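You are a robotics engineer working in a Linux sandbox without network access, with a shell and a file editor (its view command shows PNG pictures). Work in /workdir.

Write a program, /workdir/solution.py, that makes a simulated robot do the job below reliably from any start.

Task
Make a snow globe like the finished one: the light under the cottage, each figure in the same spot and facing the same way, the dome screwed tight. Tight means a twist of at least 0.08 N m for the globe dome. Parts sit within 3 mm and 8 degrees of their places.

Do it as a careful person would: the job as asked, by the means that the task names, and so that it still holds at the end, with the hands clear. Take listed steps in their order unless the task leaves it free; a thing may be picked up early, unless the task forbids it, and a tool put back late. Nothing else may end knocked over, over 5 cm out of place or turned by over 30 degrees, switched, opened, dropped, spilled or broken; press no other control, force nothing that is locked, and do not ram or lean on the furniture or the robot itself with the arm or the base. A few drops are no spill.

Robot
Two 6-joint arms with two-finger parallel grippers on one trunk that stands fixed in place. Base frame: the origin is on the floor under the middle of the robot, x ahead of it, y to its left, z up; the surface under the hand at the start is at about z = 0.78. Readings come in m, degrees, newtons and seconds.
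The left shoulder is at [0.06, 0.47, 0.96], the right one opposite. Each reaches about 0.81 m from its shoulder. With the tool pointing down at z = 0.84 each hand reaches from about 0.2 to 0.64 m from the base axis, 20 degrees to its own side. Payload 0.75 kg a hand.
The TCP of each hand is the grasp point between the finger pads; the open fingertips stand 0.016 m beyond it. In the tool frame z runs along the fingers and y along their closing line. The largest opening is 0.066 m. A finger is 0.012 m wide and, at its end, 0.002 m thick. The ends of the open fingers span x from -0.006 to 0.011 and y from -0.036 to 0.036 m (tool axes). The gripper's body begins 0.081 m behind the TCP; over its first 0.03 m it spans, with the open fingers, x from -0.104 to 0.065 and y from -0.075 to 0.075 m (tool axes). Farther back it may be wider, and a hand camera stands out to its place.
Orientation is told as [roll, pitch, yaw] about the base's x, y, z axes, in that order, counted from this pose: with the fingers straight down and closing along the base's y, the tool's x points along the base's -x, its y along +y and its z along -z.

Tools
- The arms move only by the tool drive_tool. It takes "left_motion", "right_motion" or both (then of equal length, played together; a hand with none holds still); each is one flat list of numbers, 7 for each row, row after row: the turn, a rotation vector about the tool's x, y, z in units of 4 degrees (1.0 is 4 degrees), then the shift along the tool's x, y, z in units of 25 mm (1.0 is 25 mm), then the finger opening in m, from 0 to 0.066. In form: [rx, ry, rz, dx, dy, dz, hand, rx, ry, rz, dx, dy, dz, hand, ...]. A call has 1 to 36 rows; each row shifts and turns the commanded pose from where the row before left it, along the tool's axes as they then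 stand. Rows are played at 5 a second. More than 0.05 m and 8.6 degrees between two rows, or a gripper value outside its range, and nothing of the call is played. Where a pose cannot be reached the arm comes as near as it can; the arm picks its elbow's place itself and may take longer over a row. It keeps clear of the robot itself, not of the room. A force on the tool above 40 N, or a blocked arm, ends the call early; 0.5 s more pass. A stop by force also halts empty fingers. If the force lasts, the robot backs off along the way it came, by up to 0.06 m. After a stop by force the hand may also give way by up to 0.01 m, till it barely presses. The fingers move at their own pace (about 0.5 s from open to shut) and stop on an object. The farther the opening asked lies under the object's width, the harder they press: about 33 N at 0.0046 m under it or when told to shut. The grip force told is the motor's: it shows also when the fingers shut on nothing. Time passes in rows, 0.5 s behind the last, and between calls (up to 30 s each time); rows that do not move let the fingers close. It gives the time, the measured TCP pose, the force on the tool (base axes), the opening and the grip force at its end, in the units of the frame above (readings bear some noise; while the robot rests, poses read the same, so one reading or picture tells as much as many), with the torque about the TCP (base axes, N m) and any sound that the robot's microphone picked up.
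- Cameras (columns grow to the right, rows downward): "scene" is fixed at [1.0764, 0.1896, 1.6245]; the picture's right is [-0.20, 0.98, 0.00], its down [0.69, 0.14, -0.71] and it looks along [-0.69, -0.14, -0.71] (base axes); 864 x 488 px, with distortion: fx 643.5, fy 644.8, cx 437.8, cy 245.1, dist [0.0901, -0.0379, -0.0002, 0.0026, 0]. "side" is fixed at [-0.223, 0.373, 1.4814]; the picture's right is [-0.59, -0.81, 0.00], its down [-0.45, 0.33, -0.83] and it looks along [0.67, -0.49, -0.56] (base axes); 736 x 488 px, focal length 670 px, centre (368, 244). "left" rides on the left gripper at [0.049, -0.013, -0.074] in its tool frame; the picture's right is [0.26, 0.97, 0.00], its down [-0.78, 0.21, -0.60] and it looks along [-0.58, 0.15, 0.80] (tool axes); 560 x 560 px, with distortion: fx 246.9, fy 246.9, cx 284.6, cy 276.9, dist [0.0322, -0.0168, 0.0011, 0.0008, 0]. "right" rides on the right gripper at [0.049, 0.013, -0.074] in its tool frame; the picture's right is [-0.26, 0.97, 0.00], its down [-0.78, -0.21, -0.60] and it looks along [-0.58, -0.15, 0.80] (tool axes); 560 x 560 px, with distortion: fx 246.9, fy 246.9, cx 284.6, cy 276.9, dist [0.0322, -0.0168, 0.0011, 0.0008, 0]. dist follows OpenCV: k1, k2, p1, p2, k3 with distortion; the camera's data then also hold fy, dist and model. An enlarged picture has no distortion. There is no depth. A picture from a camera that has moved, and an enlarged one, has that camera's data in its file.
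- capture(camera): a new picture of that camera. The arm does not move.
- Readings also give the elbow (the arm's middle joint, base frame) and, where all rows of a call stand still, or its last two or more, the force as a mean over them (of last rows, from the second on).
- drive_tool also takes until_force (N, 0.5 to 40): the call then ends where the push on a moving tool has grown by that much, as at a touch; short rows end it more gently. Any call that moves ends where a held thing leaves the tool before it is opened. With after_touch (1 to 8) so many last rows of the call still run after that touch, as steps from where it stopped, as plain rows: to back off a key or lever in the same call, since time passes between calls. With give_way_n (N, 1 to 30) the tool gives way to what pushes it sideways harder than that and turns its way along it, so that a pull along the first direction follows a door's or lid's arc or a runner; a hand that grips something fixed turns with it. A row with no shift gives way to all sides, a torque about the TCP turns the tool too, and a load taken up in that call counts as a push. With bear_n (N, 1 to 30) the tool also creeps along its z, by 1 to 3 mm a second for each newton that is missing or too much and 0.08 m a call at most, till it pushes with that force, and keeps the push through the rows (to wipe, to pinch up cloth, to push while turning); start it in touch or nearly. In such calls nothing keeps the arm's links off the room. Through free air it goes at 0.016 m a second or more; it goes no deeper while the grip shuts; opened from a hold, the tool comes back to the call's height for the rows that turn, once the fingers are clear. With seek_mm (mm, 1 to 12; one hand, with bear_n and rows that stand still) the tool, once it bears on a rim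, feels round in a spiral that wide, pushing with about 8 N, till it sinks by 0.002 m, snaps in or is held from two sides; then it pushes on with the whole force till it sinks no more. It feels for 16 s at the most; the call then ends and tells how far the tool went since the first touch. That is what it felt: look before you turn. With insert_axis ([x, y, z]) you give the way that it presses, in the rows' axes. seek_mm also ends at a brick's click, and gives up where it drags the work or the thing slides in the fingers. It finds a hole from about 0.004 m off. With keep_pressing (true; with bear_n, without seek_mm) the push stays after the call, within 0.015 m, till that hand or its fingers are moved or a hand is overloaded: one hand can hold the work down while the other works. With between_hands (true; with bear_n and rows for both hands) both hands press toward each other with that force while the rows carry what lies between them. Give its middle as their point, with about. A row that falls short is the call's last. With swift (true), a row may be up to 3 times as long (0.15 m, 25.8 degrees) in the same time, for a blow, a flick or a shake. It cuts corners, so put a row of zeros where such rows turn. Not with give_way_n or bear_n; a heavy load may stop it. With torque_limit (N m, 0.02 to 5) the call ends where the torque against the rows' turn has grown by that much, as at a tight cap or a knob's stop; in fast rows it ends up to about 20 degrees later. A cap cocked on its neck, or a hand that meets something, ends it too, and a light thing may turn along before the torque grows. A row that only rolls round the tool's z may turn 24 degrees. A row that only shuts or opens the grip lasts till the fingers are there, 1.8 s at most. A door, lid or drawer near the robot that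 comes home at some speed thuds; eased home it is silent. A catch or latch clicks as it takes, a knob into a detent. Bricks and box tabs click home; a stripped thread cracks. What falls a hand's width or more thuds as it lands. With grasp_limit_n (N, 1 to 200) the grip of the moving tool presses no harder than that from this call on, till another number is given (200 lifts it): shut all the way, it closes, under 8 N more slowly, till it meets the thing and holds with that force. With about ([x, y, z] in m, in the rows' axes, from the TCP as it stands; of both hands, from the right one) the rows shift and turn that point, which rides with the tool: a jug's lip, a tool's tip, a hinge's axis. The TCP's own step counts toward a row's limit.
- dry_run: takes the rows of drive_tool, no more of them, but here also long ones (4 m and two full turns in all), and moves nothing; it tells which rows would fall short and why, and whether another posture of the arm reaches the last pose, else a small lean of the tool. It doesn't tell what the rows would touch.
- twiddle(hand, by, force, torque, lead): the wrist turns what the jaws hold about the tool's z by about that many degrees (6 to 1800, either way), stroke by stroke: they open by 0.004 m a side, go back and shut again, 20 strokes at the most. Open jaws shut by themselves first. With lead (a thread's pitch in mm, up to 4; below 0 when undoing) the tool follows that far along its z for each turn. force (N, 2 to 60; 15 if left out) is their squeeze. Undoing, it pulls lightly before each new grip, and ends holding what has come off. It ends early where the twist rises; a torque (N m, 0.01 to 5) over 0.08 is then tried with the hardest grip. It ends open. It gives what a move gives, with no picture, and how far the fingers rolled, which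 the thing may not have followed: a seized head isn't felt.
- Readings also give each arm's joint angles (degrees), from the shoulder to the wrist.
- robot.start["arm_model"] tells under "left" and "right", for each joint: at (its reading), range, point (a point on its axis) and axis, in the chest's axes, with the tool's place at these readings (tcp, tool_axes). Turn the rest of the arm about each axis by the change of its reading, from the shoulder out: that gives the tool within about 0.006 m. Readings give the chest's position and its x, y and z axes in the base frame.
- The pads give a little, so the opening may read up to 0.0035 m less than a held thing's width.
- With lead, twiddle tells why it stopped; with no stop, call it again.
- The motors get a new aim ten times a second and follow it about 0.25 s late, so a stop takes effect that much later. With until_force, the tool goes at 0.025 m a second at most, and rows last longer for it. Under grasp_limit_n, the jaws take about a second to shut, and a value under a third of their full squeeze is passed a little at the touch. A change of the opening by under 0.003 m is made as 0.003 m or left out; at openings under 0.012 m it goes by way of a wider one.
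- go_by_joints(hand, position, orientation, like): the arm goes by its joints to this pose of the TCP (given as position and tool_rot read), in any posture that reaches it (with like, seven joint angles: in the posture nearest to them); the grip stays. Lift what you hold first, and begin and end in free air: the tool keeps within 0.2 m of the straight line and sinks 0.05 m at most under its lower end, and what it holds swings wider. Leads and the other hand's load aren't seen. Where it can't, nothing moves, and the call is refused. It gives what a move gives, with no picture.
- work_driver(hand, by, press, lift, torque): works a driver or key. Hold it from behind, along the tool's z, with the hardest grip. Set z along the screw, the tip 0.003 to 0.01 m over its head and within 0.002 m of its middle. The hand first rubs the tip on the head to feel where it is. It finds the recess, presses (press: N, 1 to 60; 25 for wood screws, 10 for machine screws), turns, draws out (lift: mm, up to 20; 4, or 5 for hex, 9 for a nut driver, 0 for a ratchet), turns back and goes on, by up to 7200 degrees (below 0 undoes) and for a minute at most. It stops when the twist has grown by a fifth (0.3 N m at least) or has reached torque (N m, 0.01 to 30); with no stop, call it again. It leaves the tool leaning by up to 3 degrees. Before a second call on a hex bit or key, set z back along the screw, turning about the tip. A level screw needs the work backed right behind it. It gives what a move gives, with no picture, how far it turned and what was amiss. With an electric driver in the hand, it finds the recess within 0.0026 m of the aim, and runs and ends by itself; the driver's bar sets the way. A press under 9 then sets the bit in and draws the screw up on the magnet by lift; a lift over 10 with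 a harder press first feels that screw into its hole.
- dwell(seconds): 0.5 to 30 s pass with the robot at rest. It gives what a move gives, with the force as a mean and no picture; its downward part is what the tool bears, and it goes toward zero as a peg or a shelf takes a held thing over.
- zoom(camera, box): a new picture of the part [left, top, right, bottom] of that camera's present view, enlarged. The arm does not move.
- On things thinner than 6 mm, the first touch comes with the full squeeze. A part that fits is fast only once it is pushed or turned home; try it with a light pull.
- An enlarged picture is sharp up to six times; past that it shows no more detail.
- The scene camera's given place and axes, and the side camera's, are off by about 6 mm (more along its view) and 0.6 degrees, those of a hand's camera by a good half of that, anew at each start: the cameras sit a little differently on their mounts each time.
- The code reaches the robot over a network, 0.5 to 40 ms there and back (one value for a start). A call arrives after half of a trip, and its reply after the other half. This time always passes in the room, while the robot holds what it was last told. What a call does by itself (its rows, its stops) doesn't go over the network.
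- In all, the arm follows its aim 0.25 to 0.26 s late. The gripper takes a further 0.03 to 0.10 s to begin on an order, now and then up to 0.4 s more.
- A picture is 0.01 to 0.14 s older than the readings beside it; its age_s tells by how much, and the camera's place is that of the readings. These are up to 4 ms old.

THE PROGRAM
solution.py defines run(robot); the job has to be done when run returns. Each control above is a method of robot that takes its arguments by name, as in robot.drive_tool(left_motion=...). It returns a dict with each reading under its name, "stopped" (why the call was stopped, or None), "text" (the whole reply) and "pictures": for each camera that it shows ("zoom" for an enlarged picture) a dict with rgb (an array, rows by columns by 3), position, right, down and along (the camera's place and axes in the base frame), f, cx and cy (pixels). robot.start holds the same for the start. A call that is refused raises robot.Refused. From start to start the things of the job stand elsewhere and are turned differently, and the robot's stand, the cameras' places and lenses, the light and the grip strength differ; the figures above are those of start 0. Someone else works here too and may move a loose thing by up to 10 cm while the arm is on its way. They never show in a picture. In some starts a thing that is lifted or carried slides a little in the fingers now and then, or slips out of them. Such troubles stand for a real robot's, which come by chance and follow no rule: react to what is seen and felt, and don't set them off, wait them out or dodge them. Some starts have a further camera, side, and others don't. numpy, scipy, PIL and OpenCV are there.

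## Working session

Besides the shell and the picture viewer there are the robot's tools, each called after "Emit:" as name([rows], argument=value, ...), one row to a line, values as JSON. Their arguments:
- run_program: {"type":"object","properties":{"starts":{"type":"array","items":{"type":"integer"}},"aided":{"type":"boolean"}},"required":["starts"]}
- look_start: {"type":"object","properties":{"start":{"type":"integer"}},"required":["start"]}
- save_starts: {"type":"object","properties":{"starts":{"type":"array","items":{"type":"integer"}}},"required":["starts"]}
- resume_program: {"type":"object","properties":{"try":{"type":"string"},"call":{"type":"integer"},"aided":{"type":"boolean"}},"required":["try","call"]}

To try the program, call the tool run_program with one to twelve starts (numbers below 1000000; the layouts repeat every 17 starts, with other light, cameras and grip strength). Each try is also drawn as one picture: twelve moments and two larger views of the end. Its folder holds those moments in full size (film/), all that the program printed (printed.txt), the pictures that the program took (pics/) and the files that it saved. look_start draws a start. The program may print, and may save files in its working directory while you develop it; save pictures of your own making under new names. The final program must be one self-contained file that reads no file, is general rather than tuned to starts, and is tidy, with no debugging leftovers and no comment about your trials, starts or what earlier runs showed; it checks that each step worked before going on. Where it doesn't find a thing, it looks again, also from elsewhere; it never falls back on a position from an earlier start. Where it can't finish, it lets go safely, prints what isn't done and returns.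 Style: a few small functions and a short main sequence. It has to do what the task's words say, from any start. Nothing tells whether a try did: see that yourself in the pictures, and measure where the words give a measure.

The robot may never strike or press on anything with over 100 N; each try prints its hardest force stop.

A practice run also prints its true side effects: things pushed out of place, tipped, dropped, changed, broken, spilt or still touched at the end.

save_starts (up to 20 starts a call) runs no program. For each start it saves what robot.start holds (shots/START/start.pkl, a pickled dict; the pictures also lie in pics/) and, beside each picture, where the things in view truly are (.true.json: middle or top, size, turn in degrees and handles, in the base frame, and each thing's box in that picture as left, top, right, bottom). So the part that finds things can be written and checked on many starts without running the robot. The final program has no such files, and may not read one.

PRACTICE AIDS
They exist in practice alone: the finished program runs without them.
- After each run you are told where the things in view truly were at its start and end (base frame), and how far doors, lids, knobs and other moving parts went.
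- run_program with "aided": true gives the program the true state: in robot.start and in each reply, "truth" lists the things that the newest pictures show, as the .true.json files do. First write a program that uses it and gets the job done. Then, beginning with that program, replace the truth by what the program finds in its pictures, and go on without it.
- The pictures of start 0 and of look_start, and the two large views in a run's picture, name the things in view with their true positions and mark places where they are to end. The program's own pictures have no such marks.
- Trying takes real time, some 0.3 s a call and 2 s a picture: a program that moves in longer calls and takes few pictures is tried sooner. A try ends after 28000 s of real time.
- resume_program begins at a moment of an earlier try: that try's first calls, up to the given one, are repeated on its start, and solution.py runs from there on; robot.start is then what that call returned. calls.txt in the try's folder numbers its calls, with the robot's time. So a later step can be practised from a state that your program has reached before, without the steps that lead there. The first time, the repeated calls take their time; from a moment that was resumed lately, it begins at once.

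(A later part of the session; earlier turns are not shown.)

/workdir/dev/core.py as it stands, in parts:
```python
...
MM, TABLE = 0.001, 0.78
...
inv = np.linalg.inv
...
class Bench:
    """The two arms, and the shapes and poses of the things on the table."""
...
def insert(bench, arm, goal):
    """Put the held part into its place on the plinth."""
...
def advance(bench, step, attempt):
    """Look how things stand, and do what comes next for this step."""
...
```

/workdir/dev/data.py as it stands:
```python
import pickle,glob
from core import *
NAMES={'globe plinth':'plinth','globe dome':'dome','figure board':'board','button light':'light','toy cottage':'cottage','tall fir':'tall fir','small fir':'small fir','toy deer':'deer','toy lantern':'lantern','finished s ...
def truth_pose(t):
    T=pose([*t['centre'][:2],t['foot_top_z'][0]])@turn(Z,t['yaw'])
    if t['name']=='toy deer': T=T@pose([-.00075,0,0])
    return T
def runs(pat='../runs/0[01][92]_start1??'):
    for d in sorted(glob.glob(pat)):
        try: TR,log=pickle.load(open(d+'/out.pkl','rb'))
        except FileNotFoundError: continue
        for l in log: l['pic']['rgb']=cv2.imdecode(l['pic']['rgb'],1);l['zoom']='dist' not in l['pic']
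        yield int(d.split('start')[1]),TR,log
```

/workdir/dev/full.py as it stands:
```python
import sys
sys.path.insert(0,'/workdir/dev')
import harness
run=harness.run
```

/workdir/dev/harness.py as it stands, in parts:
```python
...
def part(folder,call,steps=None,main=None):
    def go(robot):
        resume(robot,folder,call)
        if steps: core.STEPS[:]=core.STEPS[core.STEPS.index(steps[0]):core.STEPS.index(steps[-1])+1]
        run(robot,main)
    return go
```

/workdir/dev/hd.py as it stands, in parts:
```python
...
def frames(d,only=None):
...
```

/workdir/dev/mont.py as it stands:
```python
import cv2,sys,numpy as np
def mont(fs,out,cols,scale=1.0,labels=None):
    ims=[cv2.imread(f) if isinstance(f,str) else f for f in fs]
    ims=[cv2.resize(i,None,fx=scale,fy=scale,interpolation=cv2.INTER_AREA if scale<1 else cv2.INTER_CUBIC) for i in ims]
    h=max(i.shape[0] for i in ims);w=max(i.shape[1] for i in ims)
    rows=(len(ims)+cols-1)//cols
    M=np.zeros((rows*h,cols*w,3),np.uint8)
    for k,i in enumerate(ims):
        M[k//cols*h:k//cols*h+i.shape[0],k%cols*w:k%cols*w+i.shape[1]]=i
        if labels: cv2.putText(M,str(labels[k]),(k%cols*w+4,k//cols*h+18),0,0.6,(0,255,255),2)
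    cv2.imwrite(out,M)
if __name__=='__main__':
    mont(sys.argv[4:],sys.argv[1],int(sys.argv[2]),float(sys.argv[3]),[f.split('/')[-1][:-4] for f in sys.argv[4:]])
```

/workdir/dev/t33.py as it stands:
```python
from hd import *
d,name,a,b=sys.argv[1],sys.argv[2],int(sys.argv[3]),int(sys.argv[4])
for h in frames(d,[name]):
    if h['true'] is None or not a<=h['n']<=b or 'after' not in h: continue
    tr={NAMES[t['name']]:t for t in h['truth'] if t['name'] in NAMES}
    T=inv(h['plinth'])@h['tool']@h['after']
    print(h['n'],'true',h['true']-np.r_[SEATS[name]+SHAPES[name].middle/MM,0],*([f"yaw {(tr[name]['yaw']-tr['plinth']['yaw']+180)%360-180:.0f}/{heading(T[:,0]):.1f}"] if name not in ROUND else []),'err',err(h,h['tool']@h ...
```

```bash
cd /workdir/dev; for d in $(ls ../runs | grep -E '^04[0-5]'); do if [ -f ../runs/$d/dump.pkl ]; then echo "## $d"; python3 t33.py $d dome 0 999 2>&1 | tail -7; fi; done
```

```text
## 040_start110
## 041_start204
## 041_start207
78 true [-1.0 -4.0 99.5  1.0] err [ 2.5  0.3  0.1 -0.5]
79 true [-3.0 -1.0 89.5  1.0] err [ 2.2  0.3 -0.4 -0.4]
80 true [-3.0  0.0 45.5  1.0] err [ 2.2  0.4  0.2 -0.4]
81 true [-2.0  2.0 16.5  1.0] err [ 1.6  0.3  0.9 -0.7]
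82 true [-4.0  2.0 11.5  1.0] err [ 1.2  1.9 -0.7  0.4]
83 true [-2.0 -2.0  8.5  2.0] err [ 2.8  2.1 -1.3 -1.7]
84 true [-1.1 -0.9  8.5  1.0] err [ 1.8  1.0 -1.6 -0.6]
## 041_start208
80 true [-5.1  1.7  9.5  3.0] err [ 3.8 -0.9 -1.5 -1.6]
86 true [ -3.0   0.9 104.5   1.0] err [ 0.2 -1.2 -0.2 -0.4]
87 true [-0.1  3.0 92.5  1.0] err [ 0.1 -1.9 -0.1 -0.8]
88 true [ 1.9  2.1 44.5  1.0] err [ 0.6 -1.3  0.8 -0.3]
89 true [ 1.0  1.0 16.5  1.0] err [ 0.2 -1.3  1.4 -0.5]
90 true [-0.1  2.0 12.5  1.0] err [ 6.1 -0.4 -3.9  1.1]
91 true [-0.1  1.0  6.5  0.0] err [ 0.6 -1.9  0.9  0.6]
## 041_start219
96 true [-0.0  1.0 43.5  1.0] err [ 0.5 -1.0  0.5 -0.3]
97 true [ 1.0  1.0 19.5  1.0] err [-0.1 -1.0  1.1 -0.8]
98 true [ 0.9  5.0 10.5  2.0] err [ 2.9  1.8 -1.4 -1.5]
99 true [-4.0 -2.0 12.5  2.0] err [ 0.5 -5.8 -3.0  1.4]
100 true [-1.0  7.0  8.5  3.0] err [-0.1 -1.4  0.6 -0.6]
101 true [-0.0  1.0  6.5  0.0] err [ 0.4 -1.8  0.6  0.4]
102 true [-0.0  1.0  6.5  0.0] err [ 0.4 -1.8  0.5  0.4]
## 043_start204
77 true [ 2.9  0.8 92.5  0.0] err [-1.1 -1.3  0.1  0.1]
78 true [ 0.4  2.2 41.5  1.0] err [-1.0 -1.4  0.4 -0.7]
79 true [ 1.9  0.5 16.5  1.0] err [-0.9 -1.6  0.8 -0.7]
80 true [ 3.6  2.0 10.5  1.0] err [-1.5 -1.6  1.0 -0.8]
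81 true [ 2.4  2.7 10.5  1.0] err [-1.4 -0.6  0.9 -0.3]
82 true [1.0 0.3 6.5 1.0] err [-2.0 -0.8  0.9 -0.4]
83 true [0.0 0.0 6.5 0.0] err [-1.1 -0.6  1.0  0.6]
## 043_start209
98 true [  4.8 -16.8 100.5   0.0] err [ 0.4 -0.4 -0.4  0.8]
99 true [-0.7  1.2 88.5  1.0] err [-0.5 -0.3  0.3 -0.2]
100 true [-1.9  0.5 42.5  0.0] err [0.2 0.6 1.2 0.4]
101 true [ 0.3  1.0 15.5  1.0] err [-0.5  1.7  1.6 -0.6]
102 true [ 0.7 -1.2  6.5  1.0] err [-1.0  2.0  1.0 -0.9]
103 true [ 0.4 -2.2  6.5  1.0] err [-0.6  3.3  0.8 -0.6]
## 043_start210
96 true [ 2.5  5.9 99.5  1.0] err [ 1.5 -0.5  0.2 -0.1]
97 true [-0.0  0.0 87.5  0.0] err [0.1 0.5 0.3 0.2]
98 true [-1.0 -0.3 44.5  0.0] err [-0.2 -0.7  1.2  0.4]
99 true [-0.3  1.0 15.5  1.0] err [-0.6  0.3  1.6 -0.5]
100 true [ 1.2 -0.7  6.5  1.0] err [-1.8  1.2  0.7 -0.6]
101 true [ 1.2 -0.7  6.5  1.0] err [-1.8  1.3  0.6 -0.5]
## 043_start211
## 044_start211
79 true [ -1.1   4.0 101.5   1.0] err [ 0.0 -1.0 -0.8 -0.1]
80 true [-0.0  1.0 90.5  1.0] err [-0.4 -0.0  0.2 -0.6]
81 true [-1.0 -1.0 44.5  1.0] err [-0.5  0.3 -0.4 -0.5]
82 true [-0.0  0.0 16.5  1.0] err [-0.8 -0.2  1.1 -0.3]
83 true [-0.0  0.0  6.5  0.0] err [-0.3 -0.0  0.9  0.1]
84 true [-0.0  0.0  6.5  0.0] err [-0.2 -0.1  0.6  0.0]
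## 044_start213
## 044_start214
## 044_start215
179 true [  3.3   3.9 100.5   1.0] err [ 0.2  0.2 -0.2 -0.3]
180 true [-0.5 -0.9 90.5  1.0] err [-0.0  0.3 -0.3 -0.6]
181 true [ 0.9 -0.5 45.5  1.0] err [ 0.2  0.2 -0.0 -0.6]
182 true [-0.5 -0.9 17.5  1.0] err [ 0.9 -0.2  0.9 -0.5]
183 true [-0.5 -0.9 12.5  0.0] err [ 0.4 -5.0 -3.7  2.8]
184 true [0.0 0.0 6.5 0.0] err [-0.1 -1.0 -0.2  0.7]
## 045_start213
105 true [-9.0  8.0 98.5  1.0] err [-0.1 -0.1 -0.1 -0.2]
106 true [ 0.0  0.0 88.5  1.0] err [ 0.1 -0.8 -0.5 -0.5]
107 true [ 1.0 -1.0 45.5  1.0] err [ 0.3 -1.0  0.9 -0.4]
108 true [ 0.0 -1.0 15.5  1.0] err [ 1.1 -0.8  1.1 -0.4]
109 true [-1.0  1.0  6.5  1.0] err [ 1.5 -1.3  0.4 -0.9]
110 true [0.0 0.0 6.5 0.0] err [ 0.7 -0.6  0.5  0.4]
## 045_start214
105 true [ 1.0  1.0 89.5  1.0] err [-1.5 -0.9 -0.1 -0.2]
106 true [ 1.0  1.0 45.5  1.0] err [-1.2 -1.3 -0.1 -0.3]
107 true [ 0.0  1.0 17.5  1.0] err [-1.6 -1.2  1.0 -0.4]
108 true [ 1.9 -1.1 12.5  1.0] err [-1.6 -5.7 -2.9  2.2]
109 true [2.4 6.9 9.5 5.0] err [-0.6 -0.5  0.1 -0.6]
110 true [1.1 0.9 6.5 1.0] err [-2.0 -0.9  0.3 -0.6]
111 true [0.1 1.0 6.5 1.0] err [-1.0 -0.9  0.5 -0.6]
## 045_start215
88 true [ 1.0 -0.2 89.5  1.0] err [-0.9 -0.7 -0.6 -0.5]
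89 true [ 1.0 -0.2 44.5  1.0] err [-1.0 -0.6  0.2 -0.7]
90 true [ 2.0 -0.4 18.5  1.0] err [-0.3 -0.4  0.7 -0.7]
91 true [ 3.0  4.5 11.5  2.0] err [ 5.3 -2.0  0.4  1.5]
92 true [-4.1  5.0  9.5  4.0] err [ 0.7 -1.7  0.6 -0.5]
93 true [-0.8  1.2  6.5  0.0] err [ 0.9 -2.1  1.0  0.5]
94 true [-0.0  0.0  6.5  0.0] err [ 0.1 -0.9  0.4  0.5]
```

```bash
cd /workdir; for d in runs/04[3-5]_*; do echo "## $d"; sed 's/  */ /g; s/\[ /[/g' $d/log.txt | awk '/== dome/{p=1} p&&/held|letting|after|SEAT|PRINT/{print}' | cut -c1-200 | tail -9; done
```

```text
## runs/043_start204
 575 v79 plinth 0.38 shift [0.5 0.2] held 0.55 moved 0.2,0.1 rel [0.8 -1.3 17.3] tilt [0.2 0.2] Fz 4.9 miss [1.1 -0.6 -0.3] then [0.0 0.0 0.0]
 586 v80 plinth 0.39 shift [-0.2 0.1] held 0.42 moved 0.7,0.7 rel [2.0 0.2 11.5] tilt [0.1 0.2] Fz 10.2 miss [0.4 -0.8 -1.7] then [1.5 0.6 -0.8]
 598 v81 plinth 0.36 shift [0.4 0.0] held 0.43 moved 0.5,1.8 rel [1.2 1.3 11.5] tilt [-0.1 0.7] Fz 10.7 miss [-0.1 0.3 1.0] then [1.9 1.5 -3.5]
 610 v82 plinth 0.45 shift [-0.1 0.3] held 0.41 moved 2.8,1.7 rel [-0.5 -0.1 7.4] tilt [-0.4 -0.4] Fz 10.5 miss [1.0 -0.9 1.2] then [0.1 0.1 -7.4]
 612 v83 plinth 0.44 shift [0.2 0.2] held 0.41 moved 2.2,1.4 rel [-0.4 -0.2 7.5] tilt [-0.6 -0.3] Fz 5.7 miss [1.0 -0.9 1.2] then [-1.4 0.2 -7.4]
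 617 before letting go TRUE rel [0.0 0.0 6.5] yaw 115 tilt 0 pl [0.499, -0.135] -15.0
 617 after TRUE rel [0.0 0.0 6.5] yaw 115 tilt 0 pl [0.499, -0.135] -15.0
 619 v85 SEAT dome 0.46 [-0.4 -0.3 7.8] tilt 0.3 yaw 1.6
 764 PRINT The snow globe is finished.
## runs/043_start209
 778 v99 plinth 0.47 shift [-0.0 0.1] held 0.67 moved 0.2,0.2 rel [-1.7 1.7 88.8] tilt [0.4 -0.6] Fz 5.2 miss [-0.5 -0.1 -1.7] then [0.0 0.0 0.0]
 782 v100 plinth 0.42 shift [0.6 -0.2] held 0.62 moved 0.8,0.1 rel [-1.9 1.5 43.7] tilt [0.1 -0.3] Fz 4.7 miss [-0.3 -0.4 -1.7] then [0.0 0.0 0.0]
 785 v101 plinth 0.44 shift [-0.2 -0.2] held 0.56 moved 1.0,0.1 rel [-0.5 2.3 17.1] tilt [0.2 0.3] Fz 5.3 miss [-1.3 -0.2 -0.1] then [0.0 0.0 0.0]
 790 v102 plinth 0.50 shift [-1.4 -1.8] held 0.43 moved 0.6,0.6 rel [-0.2 0.7 7.5] tilt [-0.1 0.1] Fz 12.0 miss [-0.5 -0.2 0.5] then [1.4 0.4 -6.5]
 792 v103 plinth 0.51 shift [-1.2 0.0] held 0.42 moved 0.9,0.5 rel [-0.2 0.6 7.3] tilt [-0.0 0.4] Fz 12.2 miss [-0.5 -0.2 0.5] then [0.6 -0.9 -6.4]
 798 before letting go TRUE rel [0.4 -2.2 6.5] yaw 82 tilt 1 pl [0.473, -0.12] 105.0
 798 after TRUE rel [0.0 0.0 6.5] yaw 81 tilt 0 pl [0.473, -0.12] 106.0
 799 v105 SEAT dome 0.51 [-0.2 0.4 7.3] tilt 0.4 yaw -1.3
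 959 PRINT The snow globe is finished.
## runs/043_start210
 811 v97 plinth 0.35 shift [0.1 0.3] held 0.56 moved 0.3,0.1 rel [-0.0 0.7 87.8] tilt [0.1 -0.1] Fz 5.9 miss [0.9 0.2 -2.2] then [0.0 0.0 0.0]
 816 v98 plinth 0.34 shift [-0.1 0.1] held 0.56 moved 0.5,0.1 rel [-1.4 -0.5 45.7] tilt [0.1 -0.4] Fz 5.7 miss [0.2 -0.5 0.2] then [0.0 0.0 0.0]
 819 v99 plinth 0.32 shift [0.1 0.1] held 0.51 moved 0.2,0.2 rel [-1.1 0.8 17.1] tilt [0.2 0.4] Fz 5.7 miss [-0.2 0.3 -0.7] then [0.0 0.0 0.0]
 824 v100 plinth 0.34 shift [-0.4 -0.1] held 0.48 moved 1.8,0.8 rel [-0.3 0.1 7.2] tilt [-0.2 0.3] Fz 16.6 miss [-0.3 0.4 -0.0] then [0.2 0.9 -5.7]
 826 v101 plinth 0.37 shift [0.0 -0.1] held 0.47 moved 0.6,0.3 rel [-0.2 0.1 7.1] tilt [-0.3 0.3] Fz 14.2 miss [-0.3 0.4 -0.0] then [-0.2 0.5 -5.8]
 831 before letting go TRUE rel [1.2 -0.7 6.5] yaw 173 tilt 1 pl [0.365, -0.059] 74.0
 831 after TRUE rel [-0.0 0.0 6.5] yaw 173 tilt 0 pl [0.365, -0.059] 74.0
 832 v103 SEAT dome 0.44 [-0.1 0.1 7.7] tilt 0.3 yaw -0.2
 991 PRINT The snow globe is finished.
## runs/043_start211
## runs/044_start211
 670 v80 plinth 0.43 shift [0.1 0.2] held 0.68 moved 0.2,0.1 rel [-0.8 0.6 90.7] tilt [0.3 0.3] Fz 4.2 miss [-0.1 0.3 0.7] then [0.0 0.0 0.0]
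 675 v81 plinth 0.40 shift [0.3 0.1] held 0.66 moved 0.4,0.1 rel [-1.9 -1.3 44.1] tilt [0.3 0.4] Fz 4.8 miss [-0.6 -0.8 -1.1] then [0.0 0.0 0.0]
 678 v82 plinth 0.39 shift [-0.0 0.1] held 0.60 moved 0.2,0.1 rel [-1.7 -0.4 17.6] tilt [0.7 0.2] Fz 5.6 miss [-0.1 0.1 -0.5] then [0.0 0.0 0.0]
 684 v83 plinth 0.48 shift [-0.1 -0.0] held 0.51 moved 2.9,1.2 rel [-0.2 -0.1 7.4] tilt [-0.1 0.0] Fz 16.2 miss [-0.1 -0.2 -1.2] then [-0.4 -0.1 -5.2]
 687 v84 plinth 0.48 shift [-0.1 -0.1] held 0.52 moved 0.7,0.3 rel [-0.2 -0.1 7.1] tilt [-0.0 0.0] Fz 10.7 miss [-0.1 -0.2 -1.2] then [-0.9 -0.4 -5.2]
 692 before letting go TRUE rel [-0.0 0.0 6.5] yaw 45 tilt 0 pl [0.367, -0.134] -1.0
 692 after TRUE rel [-0.0 0.0 6.5] yaw 44 tilt 0 pl [0.367, -0.134] -1.0
 694 v86 SEAT dome 0.50 [-0.2 -0.1 7.2] tilt 0.1 yaw -0.6
 845 PRINT The snow globe is finished.
## runs/044_start213
## runs/044_start214
## runs/044_start215
 1508 v180 plinth 0.45 shift [-0.2 0.1] held 0.67 moved 0.4,1.5 rel [-0.5 -1.1 90.2] tilt [-0.0 0.4] Fz 6.1 miss [-0.3 0.1 0.4] then [0.0 0.0 0.0]
 1513 v181 plinth 0.44 shift [-0.1 0.8] held 0.63 moved 0.4,1.0 rel [1.5 -0.5 45.5] tilt [-0.3 0.2] Fz 5.5 miss [0.5 -0.7 0.1] then [0.0 0.0 0.0]
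 1516 v182 plinth 0.45 shift [-0.1 0.5] held 0.62 moved 0.4,0.5 rel [1.1 -1.1 18.4] tilt [-0.5 0.0] Fz 5.8 miss [-0.2 -0.3 0.7] then [0.0 0.0 0.0]
 1526 v183 plinth 0.49 shift [-0.8 -0.7] held 0.55 moved 0.8,0.2 rel [0.2 -2.4 8.9] tilt [-0.2 -2.8] Fz 16.2 miss [-0.9 0.2 -2.3] then [0.1 0.4 -0.3]
 1530 v184 plinth 0.50 shift [0.6 -0.1] held 0.58 moved 1.5,0.8 rel [0.1 -0.2 6.3] tilt [-0.1 -0.6] Fz 11.0 miss [-0.9 0.2 -2.3] then [-0.9 -0.5 -5.2]
 1536 before letting go TRUE rel [0.0 0.0 6.5] yaw 15 tilt 0 pl [0.348, -0.045] -61.0
 1536 after TRUE rel [-0.0 0.0 6.5] yaw 14 tilt 0 pl [0.348, -0.045] -60.0
 1537 v186 SEAT dome 0.54 [0.1 -0.3 6.9] tilt 0.2 yaw -1.0
 1691 PRINT The snow globe is finished.
## runs/045_start213
 843 v106 plinth 0.44 shift [0.1 -0.2] held 0.56 moved 0.4,0.1 rel [0.4 -1.4 88.0] tilt [-0.3 0.4] Fz 4.7 miss [-0.0 0.3 -2.2] then [0.0 0.0 0.0]
 848 v107 plinth 0.43 shift [0.1 0.4] held 0.50 moved 0.6,0.2 rel [1.6 -2.6 46.4] tilt [-0.3 0.5] Fz 5.6 miss [-0.8 -0.7 0.8] then [0.0 0.0 0.0]
 851 v108 plinth 0.44 shift [-0.3 0.1] held 0.48 moved 0.2,0.1 rel [1.1 -2.5 16.6] tilt [-0.0 0.6] Fz 4.9 miss [-0.7 -0.6 -1.1] then [0.0 0.0 0.0]
 863 v109 plinth 0.52 shift [0.2 -0.1] held 0.38 moved 1.9,0.9 rel [0.3 -0.3 6.9] tilt [0.1 0.0] Fz 14.7 miss [-0.5 -0.2 -0.9] then [0.6 0.3 -5.0]
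 866 v110 plinth 0.53 shift [-0.3 -0.3] held 0.36 moved 1.8,0.9 rel [0.3 -0.3 7.0] tilt [0.3 -0.2] Fz 9.5 miss [-0.5 -0.2 -0.9] then [0.2 -0.6 -5.8]
 872 before letting go TRUE rel [0.0 0.0 6.5] yaw 76 tilt 0 pl [0.448, -0.098] -90.0
 872 after TRUE rel [0.0 0.0 6.5] yaw 76 tilt 0 pl [0.447, -0.099] -90.0
 873 v112 SEAT dome 0.39 [0.3 -0.3 7.1] tilt 0.4 yaw 1.0
 1017 PRINT The snow globe is finished.
## runs/045_start214
 789 v107 plinth 0.43 shift [-0.2 0.1] held 0.55 moved 0.3,0.1 rel [-1.9 -0.8 18.5] tilt [0.3 0.5] Fz 5.7 miss [-0.9 0.1 0.8] then [0.0 0.0 0.0]
 800 v108 plinth 0.44 shift [-0.3 -0.4] held 0.47 moved 1.6,0.7 rel [0.0 -2.9 9.7] tilt [0.2 -3.2] Fz 23.5 miss [-0.3 -1.0 1.0] then [2.0 1.6 -2.7]
 805 v109 plinth 0.47 shift [-1.9 -0.1] held 0.41 moved 0.3,0.3 rel [1.7 1.0 9.8] tilt [0.0 4.3] Fz 10.6 miss [0.2 0.4 -1.4] then [1.7 1.8 -5.4]
 811 v110 plinth 0.48 shift [-1.2 0.2] held 0.43 moved 2.0,0.8 rel [-0.4 -0.0 6.8] tilt [-0.4 0.1] Fz 14.4 miss [-0.1 0.2 -0.0] then [0.4 -0.2 -6.9]
 814 v111 plinth 0.50 shift [-1.1 -1.0] held 0.43 moved 0.3,0.2 rel [-0.4 -0.0 7.0] tilt [-0.4 0.1] Fz 20.1 miss [-0.1 0.2 -0.0] then [-0.3 0.2 -7.5]
 819 before letting go TRUE rel [0.1 1.0 6.5] yaw 29 tilt 1 pl [0.325, -0.199] 4.0
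 819 after TRUE rel [0.0 0.0 6.5] yaw 29 tilt 0 pl [0.325, -0.2] 4.0
 820 v113 SEAT dome 0.50 [-0.4 -0.0 7.5] tilt 0.3 yaw -0.7
 960 PRINT The snow globe is finished.
## runs/045_start215
 626 v90 plinth 0.45 shift [-0.2 -0.8] held 0.60 moved 0.1,0.1 rel [1.5 -1.3 19.2] tilt [0.1 0.3] Fz 5.6 miss [-0.1 -1.1 1.4] then [0.0 0.0 0.0]
 637 v91 plinth 0.40 shift [-0.2 0.1] held 0.36 moved 3.8,1.3 rel [4.2 4.0 12.0] tilt [3.3 -1.3] Fz 16.2 miss [1.8 -0.9 0.3] then [3.9 -0.5 -3.3]
 649 v92 plinth 0.41 shift [0.1 0.3] held 0.53 moved 2.9,2.4 rel [0.7 1.8 10.2] tilt [-3.2 1.2] Fz 12.4 miss [1.1 -1.2 -1.5] then [1.5 0.7 -1.7]
 658 v93 plinth 0.50 shift [-1.0 -1.8] held 0.55 moved 4.5,2.0 rel [0.2 -0.3 7.5] tilt [0.0 -0.5] Fz 11.6 miss [0.1 -0.1 0.6] then [-0.1 -0.6 -7.3]
 661 v94 plinth 0.49 shift [-0.2 -0.2] held 0.55 moved 1.0,0.7 rel [0.2 -0.3 7.0] tilt [-0.0 -0.5] Fz 11.0 miss [0.1 -0.1 0.6] then [-1.0 -2.0 -7.1]
 667 before letting go TRUE rel [-0.0 0.0 6.5] yaw 37 tilt 0 pl [0.35, -0.045] -78.0
 667 after TRUE rel [-0.0 0.0 6.5] yaw 37 tilt 0 pl [0.35, -0.045] -78.0
 669 v96 SEAT dome 0.53 [0.2 -0.4 7.7] tilt 0.4 yaw -0.6
 825 PRINT The snow globe is finished.
## runs/045_start216
 782 after TRUE rel [0.0 -0.0 6.5] yaw -72 tilt 0 pl [0.469, -0.088] 20.0
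 788 PRINT Trying again: the plinth is not where it was
 863 PRINT Trying again: the dome or the plinth is nowhere to be seen
 926 PRINT Trying again: the dome or the plinth is nowhere to be seen
 991 PRINT Trying again: the dome or the plinth is nowhere to be seen
 1058 PRINT Trying again: the dome or the plinth is nowhere to be seen
 1122 PRINT Trying again: the dome or the plinth is nowhere to be seen
 1191 PRINT Trying again: the dome or the plinth is nowhere to be seen
 1264 PRINT Trying again: the dome or the plinth is nowhere to be seen
```

```bash
cd /workdir/dev; cat > t37.py <<'E'
from hd import *
for d in sys.argv[1:]:
  print('##',d)
  for h in frames(d,['dome']):
    if h['true'] is None or 'after' not in h: continue
    tr={NAMES[t['name']]:t for t in h['truth'] if t['name'] in NAMES}
    if h['true'][2]>25+70.5+20: continue
    p=tr['plinth'];o=tr['dome']
    T=h['tool']@h['after']
    print(h['n'],'pl',p['centre'],p['tilt'],'dome',o['centre'],o['tilt'],'| fit pl z %.1f'%((h['plinth'][2,3]-TABLE)/MM),h['plinth'][:2,2]*57,'dome z %.1f'%((T[2,3]-TABLE)/MM-25),T[:2,2]*57,'rel',(inv(h['plinth'])@T)[:3,3]/MM-[0,0,25])
E
python3 t37.py 044_start215 045_start214 045_start215 041_start208 041_start219 041_start207 043_start204
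```

```text
## 044_start215
182 pl [0.348, -0.046, 0.798] 0 dome [0.347, -0.046, 0.893] 1 | fit pl z 0.6 [0.3 0.0] dome z 19.1 [0.0 0.5] rel [ 1.1 -1.1 18.4]
183 pl [0.349, -0.045, 0.8] 3 dome [0.348, -0.045, 0.887] 0 | fit pl z 3.6 [2.5 1.4] dome z 12.5 [-0.0  0.3] rel [ 0.2 -2.4  8.9]
184 pl [0.348, -0.045, 0.798] 0 dome [0.348, -0.045, 0.882] 0 | fit pl z 0.9 [0.5 0.1] dome z 7.2 [-0.1 -0.1] rel [ 0.1 -0.2  6.3]
## 045_start214
107 pl [0.322, -0.2, 0.798] 0 dome [0.322, -0.199, 0.893] 1 | fit pl z 0.6 [0.5 0.0] dome z 19.1 [0.8 0.5] rel [-1.9 -0.8 18.5]
108 pl [0.322, -0.198, 0.801] 4 dome [0.324, -0.199, 0.887] 1 | fit pl z 3.2 [0.5 3.4] dome z 13.0 [0.9 0.2] rel [ 0.0 -2.9  9.7]
109 pl [0.324, -0.199, 0.798] 0 dome [0.326, -0.192, 0.885] 5 | fit pl z 0.7 [0.5 0.2] dome z 10.5 [0.2 4.5] rel [1.7 1.0 9.8]
110 pl [0.324, -0.199, 0.799] 1 dome [0.325, -0.198, 0.882] 1 | fit pl z 1.0 [0.5 0.5] dome z 7.7 [0.1 0.5] rel [-0.4 -0.0  6.8]
111 pl [0.325, -0.199, 0.799] 1 dome [0.325, -0.198, 0.882] 1 | fit pl z 0.2 [0.3 0.4] dome z 7.2 [-0.1  0.5] rel [-0.4 -0.0  7.0]
## 045_start215
90 pl [0.35, -0.045, 0.798] 0 dome [0.35, -0.047, 0.894] 1 | fit pl z -0.6 [0.0 0.2] dome z 18.6 [0.4 0.2] rel [ 1.5 -1.3 19.2]
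91 pl [0.35, -0.044, 0.8] 2 dome [0.355, -0.046, 0.886] 2 | fit pl z 1.7 [-0.5  2.5] dome z 13.8 [-0.9 -1.0] rel [ 4.2  4.0 12.0]
92 pl [0.35, -0.045, 0.798] 0 dome [0.354, -0.04, 0.885] 4 | fit pl z -0.3 [0.3 0.5] dome z 9.9 [0.8 4.0] rel [ 0.7  1.8 10.2]
93 pl [0.35, -0.045, 0.798] 0 dome [0.351, -0.044, 0.882] 0 | fit pl z -0.3 [0.4 0.5] dome z 7.1 [-0.0  0.3] rel [ 0.2 -0.3  7.5]
94 pl [0.35, -0.045, 0.798] 0 dome [0.35, -0.045, 0.882] 0 | fit pl z 0.4 [0.1 0.1] dome z 7.4 [-0.4  0.0] rel [ 0.2 -0.3  7.0]
## 041_start208
77 pl [0.379, -0.178, 0.798] 0 dome [0.38, -0.18, 0.894] 1 | fit pl z 1.2 [-0.1 -0.2] dome z 20.1 [ 0.5 -0.1] rel [ 2.0 -1.1 18.8]
78 pl [0.379, -0.177, 0.799] 2 dome [0.383, -0.18, 0.887] 1 | fit pl z 2.0 [0.1 1.5] dome z 12.7 [ 0.8 -0.1] rel [ 3.3  1.7 10.6]
79 pl [0.379, -0.179, 0.798] 0 dome [0.381, -0.175, 0.884] 3 | fit pl z 0.8 [-0.5 -0.2] dome z 10.0 [0.6 2.5] rel [-0.6 -0.3  9.1]
80 pl [0.379, -0.179, 0.799] 2 dome [0.381, -0.174, 0.884] 3 | fit pl z 2.0 [-0.1  1.6] dome z 10.1 [0.7 2.7] rel [ 0.2 -0.2  8.0]
89 pl [0.378, -0.18, 0.798] 0 dome [0.379, -0.181, 0.892] 1 | fit pl z 0.5 [-0.1  0.2] dome z 18.5 [0.3 0.5] rel [ 1.6 -0.8 17.9]
90 pl [0.378, -0.179, 0.8] 3 dome [0.38, -0.179, 0.887] 1 | fit pl z 2.1 [0.1 3.1] dome z 10.9 [-0.0  1.0] rel [3.5 1.7 8.7]
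91 pl [0.378, -0.18, 0.798] 0 dome [0.379, -0.18, 0.882] 0 | fit pl z 0.7 [0.3 0.4] dome z 8.0 [-0.2  0.0] rel [ 0.0 -0.4  7.4]
## 041_start219
97 pl [0.383, -0.141, 0.798] 0 dome [0.384, -0.142, 0.895] 1 | fit pl z 1.4 [0.0 0.1] dome z 22.0 [0.1 0.3] rel [ 1.2 -0.1 20.6]
98 pl [0.383, -0.141, 0.799] 1 dome [0.388, -0.142, 0.886] 2 | fit pl z 2.3 [0.1 1.1] dome z 11.4 [-0.1  0.7] rel [3.3 7.1 9.1]
99 pl [0.384, -0.141, 0.8] 3 dome [0.382, -0.137, 0.887] 2 | fit pl z 4.1 [2.9 0.3] dome z 13.9 [-0.2  1.5] rel [-1.9 -4.0  9.7]
100 pl [0.383, -0.141, 0.798] 0 dome [0.39, -0.14, 0.884] 3 | fit pl z 1.8 [ 0.2 -0.0] dome z 11.0 [2.5 0.4] rel [-0.6  2.7  9.2]
101 pl [0.383, -0.141, 0.798] 0 dome [0.384, -0.141, 0.882] 0 | fit pl z 1.5 [ 0.6 -0.1] dome z 8.5 [ 0.2 -0.2] rel [ 0.2 -0.3  7.1]
102 pl [0.383, -0.141, 0.798] 0 dome [0.384, -0.141, 0.882] 0 | fit pl z 1.6 [ 0.5 -0.1] dome z 8.6 [ 0.1 -0.2] rel [ 0.2 -0.3  7.0]
## 041_start207
81 pl [0.364, -0.175, 0.798] 0 dome [0.366, -0.177, 0.892] 1 | fit pl z 0.7 [-0.2 -0.3] dome z 18.1 [ 0.1 -0.2] rel [-0.0  2.5 17.4]
82 pl [0.365, -0.174, 0.799] 1 dome [0.369, -0.176, 0.886] 1 | fit pl z 1.7 [-0.1  1.0] dome z 12.6 [ 0.5 -0.2] rel [-2.0  2.4 10.8]
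83 pl [0.365, -0.174, 0.8] 2 dome [0.367, -0.172, 0.883] 2 | fit pl z 2.2 [0.5 0.8] dome z 9.4 [0.2 0.8] rel [0.4 0.1 7.2]
84 pl [0.367, -0.175, 0.799] 1 dome [0.368, -0.174, 0.883] 1 | fit pl z 1.7 [-0.1  0.6] dome z 8.6 [-0.5  0.6] rel [0.3 0.1 6.9]
## 043_start204
79 pl [0.499, -0.135, 0.798] 0 dome [0.501, -0.135, 0.892] 1 | fit pl z 0.2 [-0.1  0.1] dome z 17.5 [0.2 0.2] rel [ 0.8 -1.3 17.3]
80 pl [0.499, -0.135, 0.798] 0 dome [0.503, -0.134, 0.886] 1 | fit pl z 0.2 [-0.1  0.1] dome z 11.8 [0.1 0.3] rel [ 2.0  0.2 11.5]
81 pl [0.499, -0.135, 0.798] 0 dome [0.502, -0.133, 0.886] 1 | fit pl z 0.2 [-0.2 -0.1] dome z 11.7 [-0.1  0.5] rel [ 1.2  1.3 11.5]
82 pl [0.499, -0.135, 0.798] 1 dome [0.5, -0.135, 0.882] 1 | fit pl z 0.3 [ 0.5 -0.2] dome z 7.7 [-0.0 -0.5] rel [-0.5 -0.1  7.4]
83 pl [0.499, -0.135, 0.798] 0 dome [0.499, -0.135, 0.882] 0 | fit pl z -0.0 [ 0.2 -0.2] dome z 7.5 [-0.4 -0.4] rel [-0.4 -0.2  7.5]
```

```bash
cd /workdir; ls runs/045_start216 | grep -v -E '^v|^cp' ; ls runs/045_start215 | grep -v -E '^v|^cp'; cat > solution.py <<'F'
import sys; sys.path.insert(0,'/workdir/dev')
import harness, core
def main(robot):
    b=core.Bench(robot)
    try: core.advance(b,'dome',0)
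    except core.Trouble as t: core.print(t)
run=harness.part('045_start216',358,None,main)
F
wc -l runs/045_start216/calls.txt
```

```text
log.txt
pics
printed.txt
solution.py
calls.txt
dump.pkl
film
film.png
log.txt
pics
printed.txt
solution.pywc: runs/045_start216/calls.txt: No such file or directory
```

```bash
cd /workdir; cp dev/full.py solution.py; cat dev/t35.py; echo ------; cat dev/t31b.py; ls runs/045_start216/pics | head; ls runs/045_start216/pics | wc -l
```

```text
from hd import *
import glob
name=sys.argv[1];E=[]
def setv(k):
    if name=='deer': core.FLAT=(.03,.1,2)[k]
    else: core.TINTS['white']=(0,0,.08,.1,(110,70,40)[k],999)
for d in sorted(glob.glob('../runs/04[134]_*')):
    d=d.split('/')[-1]
    if d=='044_start213' and name=='deer': lim=75
    else: lim=60 if d=='043_start211' else 999
    for h in frames(d,[name]):
        if h['plinth'] is None or h['n']>lim: continue
        if h['fresh']: chain=[h['held']]*3
        for k in range(3):
            setv(k);h['view'].tints={};arm=types.SimpleNamespace(load=name,tool=h['tool'],held=chain[k],gap=h['gap'])
            try: check_hold(arm,h['view'],h['others'])
            except Trouble: pass
            chain[k]=arm.held
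        if h['true'] is not None: E.append((d,h['n'],name,0,np.array([err(h,h['tool']@c) for c in chain]),h['true']))
pickle.dump(E,open(f'/tmp/{name}.pkl','wb'))
print(name,'rms',np.sqrt(np.mean([e[4]**2 for e in E],0)).round(2).tolist())
------
import pickle,sys,numpy as np
np.set_printoptions(precision=1,suppress=True,linewidth=200,floatmode='fixed')
E=sum([pickle.load(open(f,'rb')) for f in sys.argv[1:]],[])
for n in dict.fromkeys(e[2] for e in E):
    A=np.array([e[4] for e in E if e[2]==n]);d=np.linalg.norm(A[...,:3],axis=2)
    print(f'{n:10}',len(A),*[f'| med {np.median(d[:,k]):.1f} p90 {np.percentile(d[:,k],90):.1f} max {d[:,k].max():.1f} tilt p90 {np.percentile(abs(A[:,k,3]),90):.1f} max {abs(A[:,k,3]).max():.0f}' for k in range(A.shape[1])])
000_left.json
000_left.png
000_right.json
000_right.png
000_scene.json
000_scene.png
000_side.json
000_side.png
004_scene.json
004_scene.png
548
```

```bash
cd /workdir; ls runs/045_start216/pics | awk -F_ '$1>=358 && $1<=430' | tr '\n' ' '; grep prepared runs/045_start216/log.txt; cat runs/045_start216/pics/$(ls runs/045_start216/pics | awk -F_ '$1>=380 && $1<=390' | head -1); cat dev/dv.py
```

```text
359_zoom.json 359_zoom.png 361_zoom.json 361_zoom.png 366_zoom.json 366_zoom.png 370_scene.json 370_scene.png 372_zoom.json 372_zoom.png 376_zoom.json 376_zoom.png 385_zoom.json 385_zoom.png 388_zoom.json 388_zoom.png 390_zoom.json 390_zoom.png 393_zoom.json 393_zoom.png 395_zoom.json 395_zoom.png 400_zoom.json 400_zoom.png 404_scene.json 404_scene.png 406_zoom.json 406_zoom.png 410_zoom.json 410_zoom.png 417_zoom.json 417_zoom.png 421_zoom.json 421_zoom.png 424_zoom.json 424_zoom.png 426_zoom.json 426_zoom.png    34  prepared right cam [ 4.2  2.2 -5.0] off [ 0.0  0.1  0.1 -1.4 -0.1 -0.1] sh [-11.1   0.9   0.0]
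  152  prepared right cam [ 4.5  2.1 -5.0] off [ 0.1  0.2 -0.2 -1.0  0.0 -0.8] sh [-7.7 -0.4  0.0]
  234  prepared left cam [-7.1  4.4 -0.2] off [ 0.0  0.3  0.0  1.9 -4.6  0.1] sh [-26.4  -9.2   0.0]
{"position": [0.3384, -0.0777, 0.9639], "right": [0.1266, 0.982, 0.1398], "down": [0.4365, -0.1817, 0.8812], "along": [0.8907, -0.0506, -0.4516], "f": 303.1, "cx": 311.5, "cy": 349.3, "age_s": 0.042}import json,pickle,glob
from core import *
from mont import mont
def load(f):
    p=json.load(open(f+'.json'));p['rgb']=cv2.imread(f+'.png')[:,:,::-1].copy()
    return p
def draw(view,items,others=(),crop=None,size=500,gamma=1):
    """items: [(shape,T)]; crop to them"""
    P=[s.outline(T,view.eye,others)[0] for s,T in items]
    uv=view.pixels(np.vstack(P))
    if crop is False: lo,w=np.zeros(2),view.size.max()
    else:
        lo,hi=uv.min(0).clip(0,view.size),uv.max(0).clip(0,view.size);w=(hi-lo).max()*1.2+10;lo=(lo+hi)/2-w/2
    s=size/w
    im=cv2.warpAffine((255*(view.rgb[:,:,::-1]/255)**gamma).astype(np.uint8),np.array([[s,0,-(lo[0]-.5)*s-.5],[0,s,-(lo[1]-.5)*s-.5]]),(size,size),flags=cv2.INTER_CUBIC)
    for u in (uv-lo)*s-.5: cv2.circle(im,tuple(np.round(u.clip(-999,9999)*16).astype(int)),10,(255,0,255),-1,cv2.LINE_AA,4)
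    return im
def shift_search(view,shape,T,rng,others=()):
    o=shape.outline(T,view.eye,others);k=view.shows(o[0],-50);P,out=o[0][k][::2],o[1][k][::2]
    uv=view.pixels(P);n=unit(view.pixels(P+out*1e-4)-uv)
    d=((P-view.eye)@view.frame[:3,2]).mean();px=d/view.f[0]
    s=max(1.,0.25*MM/px)
    g=cv2.GaussianBlur(view.rgb,(0,0),s);b=np.sqrt(g.mean(2)+20)[...,None]
    gx=cv2.Sobel(g,-1,1,0)/b;gy=cv2.Sobel(g,-1,0,1)/b
    r=np.arange(-rng/px,rng/px,1.5*s);D=np.stack(np.meshgrid(r,r),-1).reshape(-1,2)
    sc=[]
    for Dk in np.array_split(D,len(D)//2000+1):
        m=(uv[None]+Dk[:,None]-.5).astype(np.float32)
        e=norm(cv2.remap(gx,m[...,0],m[...,1],1)*n[:,:1]+cv2.remap(gy,m[...,0],m[...,1],1)*n[:,1:],axis=2)
        sc.append((e*e/(e*e+9)).mean(1))
    t=D[np.concatenate(sc).argmax()]*px
    return nudged(T,np.r_[view.frame[:3,:2]@t,0,0,0])
from scipy.spatial import cKDTree
from scipy.optimize import least_squares
def fit_shape(fn,par,free,obs,rounds=3,spacing=.5,verbose=True):
    """obs: list of [view,T,spread,(kwargs)]"""
    par=dict(par)
    for rd in range(rounds):
        E=[]
        for o in obs:
            sh=Shape(fn(**par,**(o[3] if len(o)>3 else {})),spacing)
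            if o[2] is not None: o[1],q=refine(o[0],sh,o[1],o[2],(1.5 if rd==0 else .6)*MM)
            else: q=0
            ol=sh.outline(o[1],o[0].eye);ol=[a[o[0].shows(ol[0])] for a in ol]
            rr=(1.0 if rd==0 else .5 if rd==1 else .3)*MM
            off,w,px=edge_candidates(o[0],ol,rr);w=w*np.exp(-.5*(off/rr)**2);j=w.argmax(1);i=np.arange(len(j));k=w[i,j]>.3
            E.append((o[0].pixels(ol[0]+ol[1]*off[i,j][:,None])[k],px,q))
        def res(x):
            p={**par,**dict(zip(free,x))};r=[(x[:len(free)]-[par[k] for k in free])*.05]
            key=tuple(x[:len(free)])
            for n,(o,(uv,px,q)) in enumerate(zip(obs,E)):
                kw=o[3] if len(o)>3 else {}
                kk=(key,str(kw))
                if kk not in cache: cache[kk]=Shape(fn(**p,**kw),spacing)
                sh=cache[kk]
                d=x[len(free)+6*n:][:6]
                sp=np.array(o[2] if o[2] is not None else [1e-6]*6)*np.r_[1e3,1e3,1e3,1,1,1]
                T=nudged(o[1],d*np.r_[MM,MM,MM,np.radians([1,1,1])])
                kk=(kk,n,tuple(d))
                if kk not in cache:
                    P,out=sh.outline(T,o[0].eye)[:2];a=o[0].pixels(P);nn=unit(o[0].pixels(P+out*1e-4)-a)
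                    j=cKDTree(a).query(uv)[1];cache[kk]=((uv-a[j])*nn[j]).sum(1)*px*1e3*np.sign(nn[j]@[.6,.8])
                r+=[cache[kk],d/np.maximum(sp,1e-3)*.1]
            return np.concatenate(r)
        cache={}
        x=np.r_[[par[k] for k in free],np.zeros(6*len(obs))]
        for it in range(3):
            r0=res(x);J=np.array([(res(x+.05*e)-r0)/.05 for e in np.eye(len(x))]).T
            bad=(abs(J[:,:len(free)]).max(1,initial=0)>3)&(np.arange(len(r0))>=len(free))
            w=1/(1+(r0/(.3 if rd==0 else .1))**2);w[bad]=0;w[:len(free)]=1
            x=x-np.linalg.solve(J.T@(J*w[:,None])+1e-3*np.eye(len(x)),J.T@(w*r0));cache={}
        par.update(zip(free,map(float,x[:len(free)])))
        for n,o in enumerate(obs): o[1]=nudged(o[1],x[len(free)+6*n:][:6]*np.r_[MM,MM,MM,np.radians([1,1,1])])
    if verbose: print({k:round(v,2) for k,v in par.items()},'med',np.median(abs(r0)).round(3),[round(float(e[2]),2) for e in E])
    return par
```

```bash
cd /workdir; ls runs/045_start216/pics | grep png | awk -F_ '$1>=400 && $1<=490' | tr '\n' ' '; python3 dev/mont.py dev/m1.png 6 0.5 $(ls runs/045_start216/pics/*.png | awk -F/ '{split($4,a,"_"); if (a[1]>=404 && a[1]<=480) print}' | head -18)
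```

```text
400_zoom.png 404_scene.png 406_zoom.png 410_zoom.png 417_zoom.png 421_zoom.png 424_zoom.png 426_zoom.png 431_zoom.png 433_zoom.png 439_zoom.png 444_zoom.png 446_zoom.png 451_zoom.png 457_zoom.png 459_zoom.png 464_zoom.png 466_zoom.png 471_zoom.png 475_scene.png 476_zoom.png 477_zoom.png 478_zoom.png 479_zoom.png 480_zoom.png 481_zoom.png 482_zoom.png 483_zoom.png 484_zoom.png 486_zoom.png 488_zoom.png 
```

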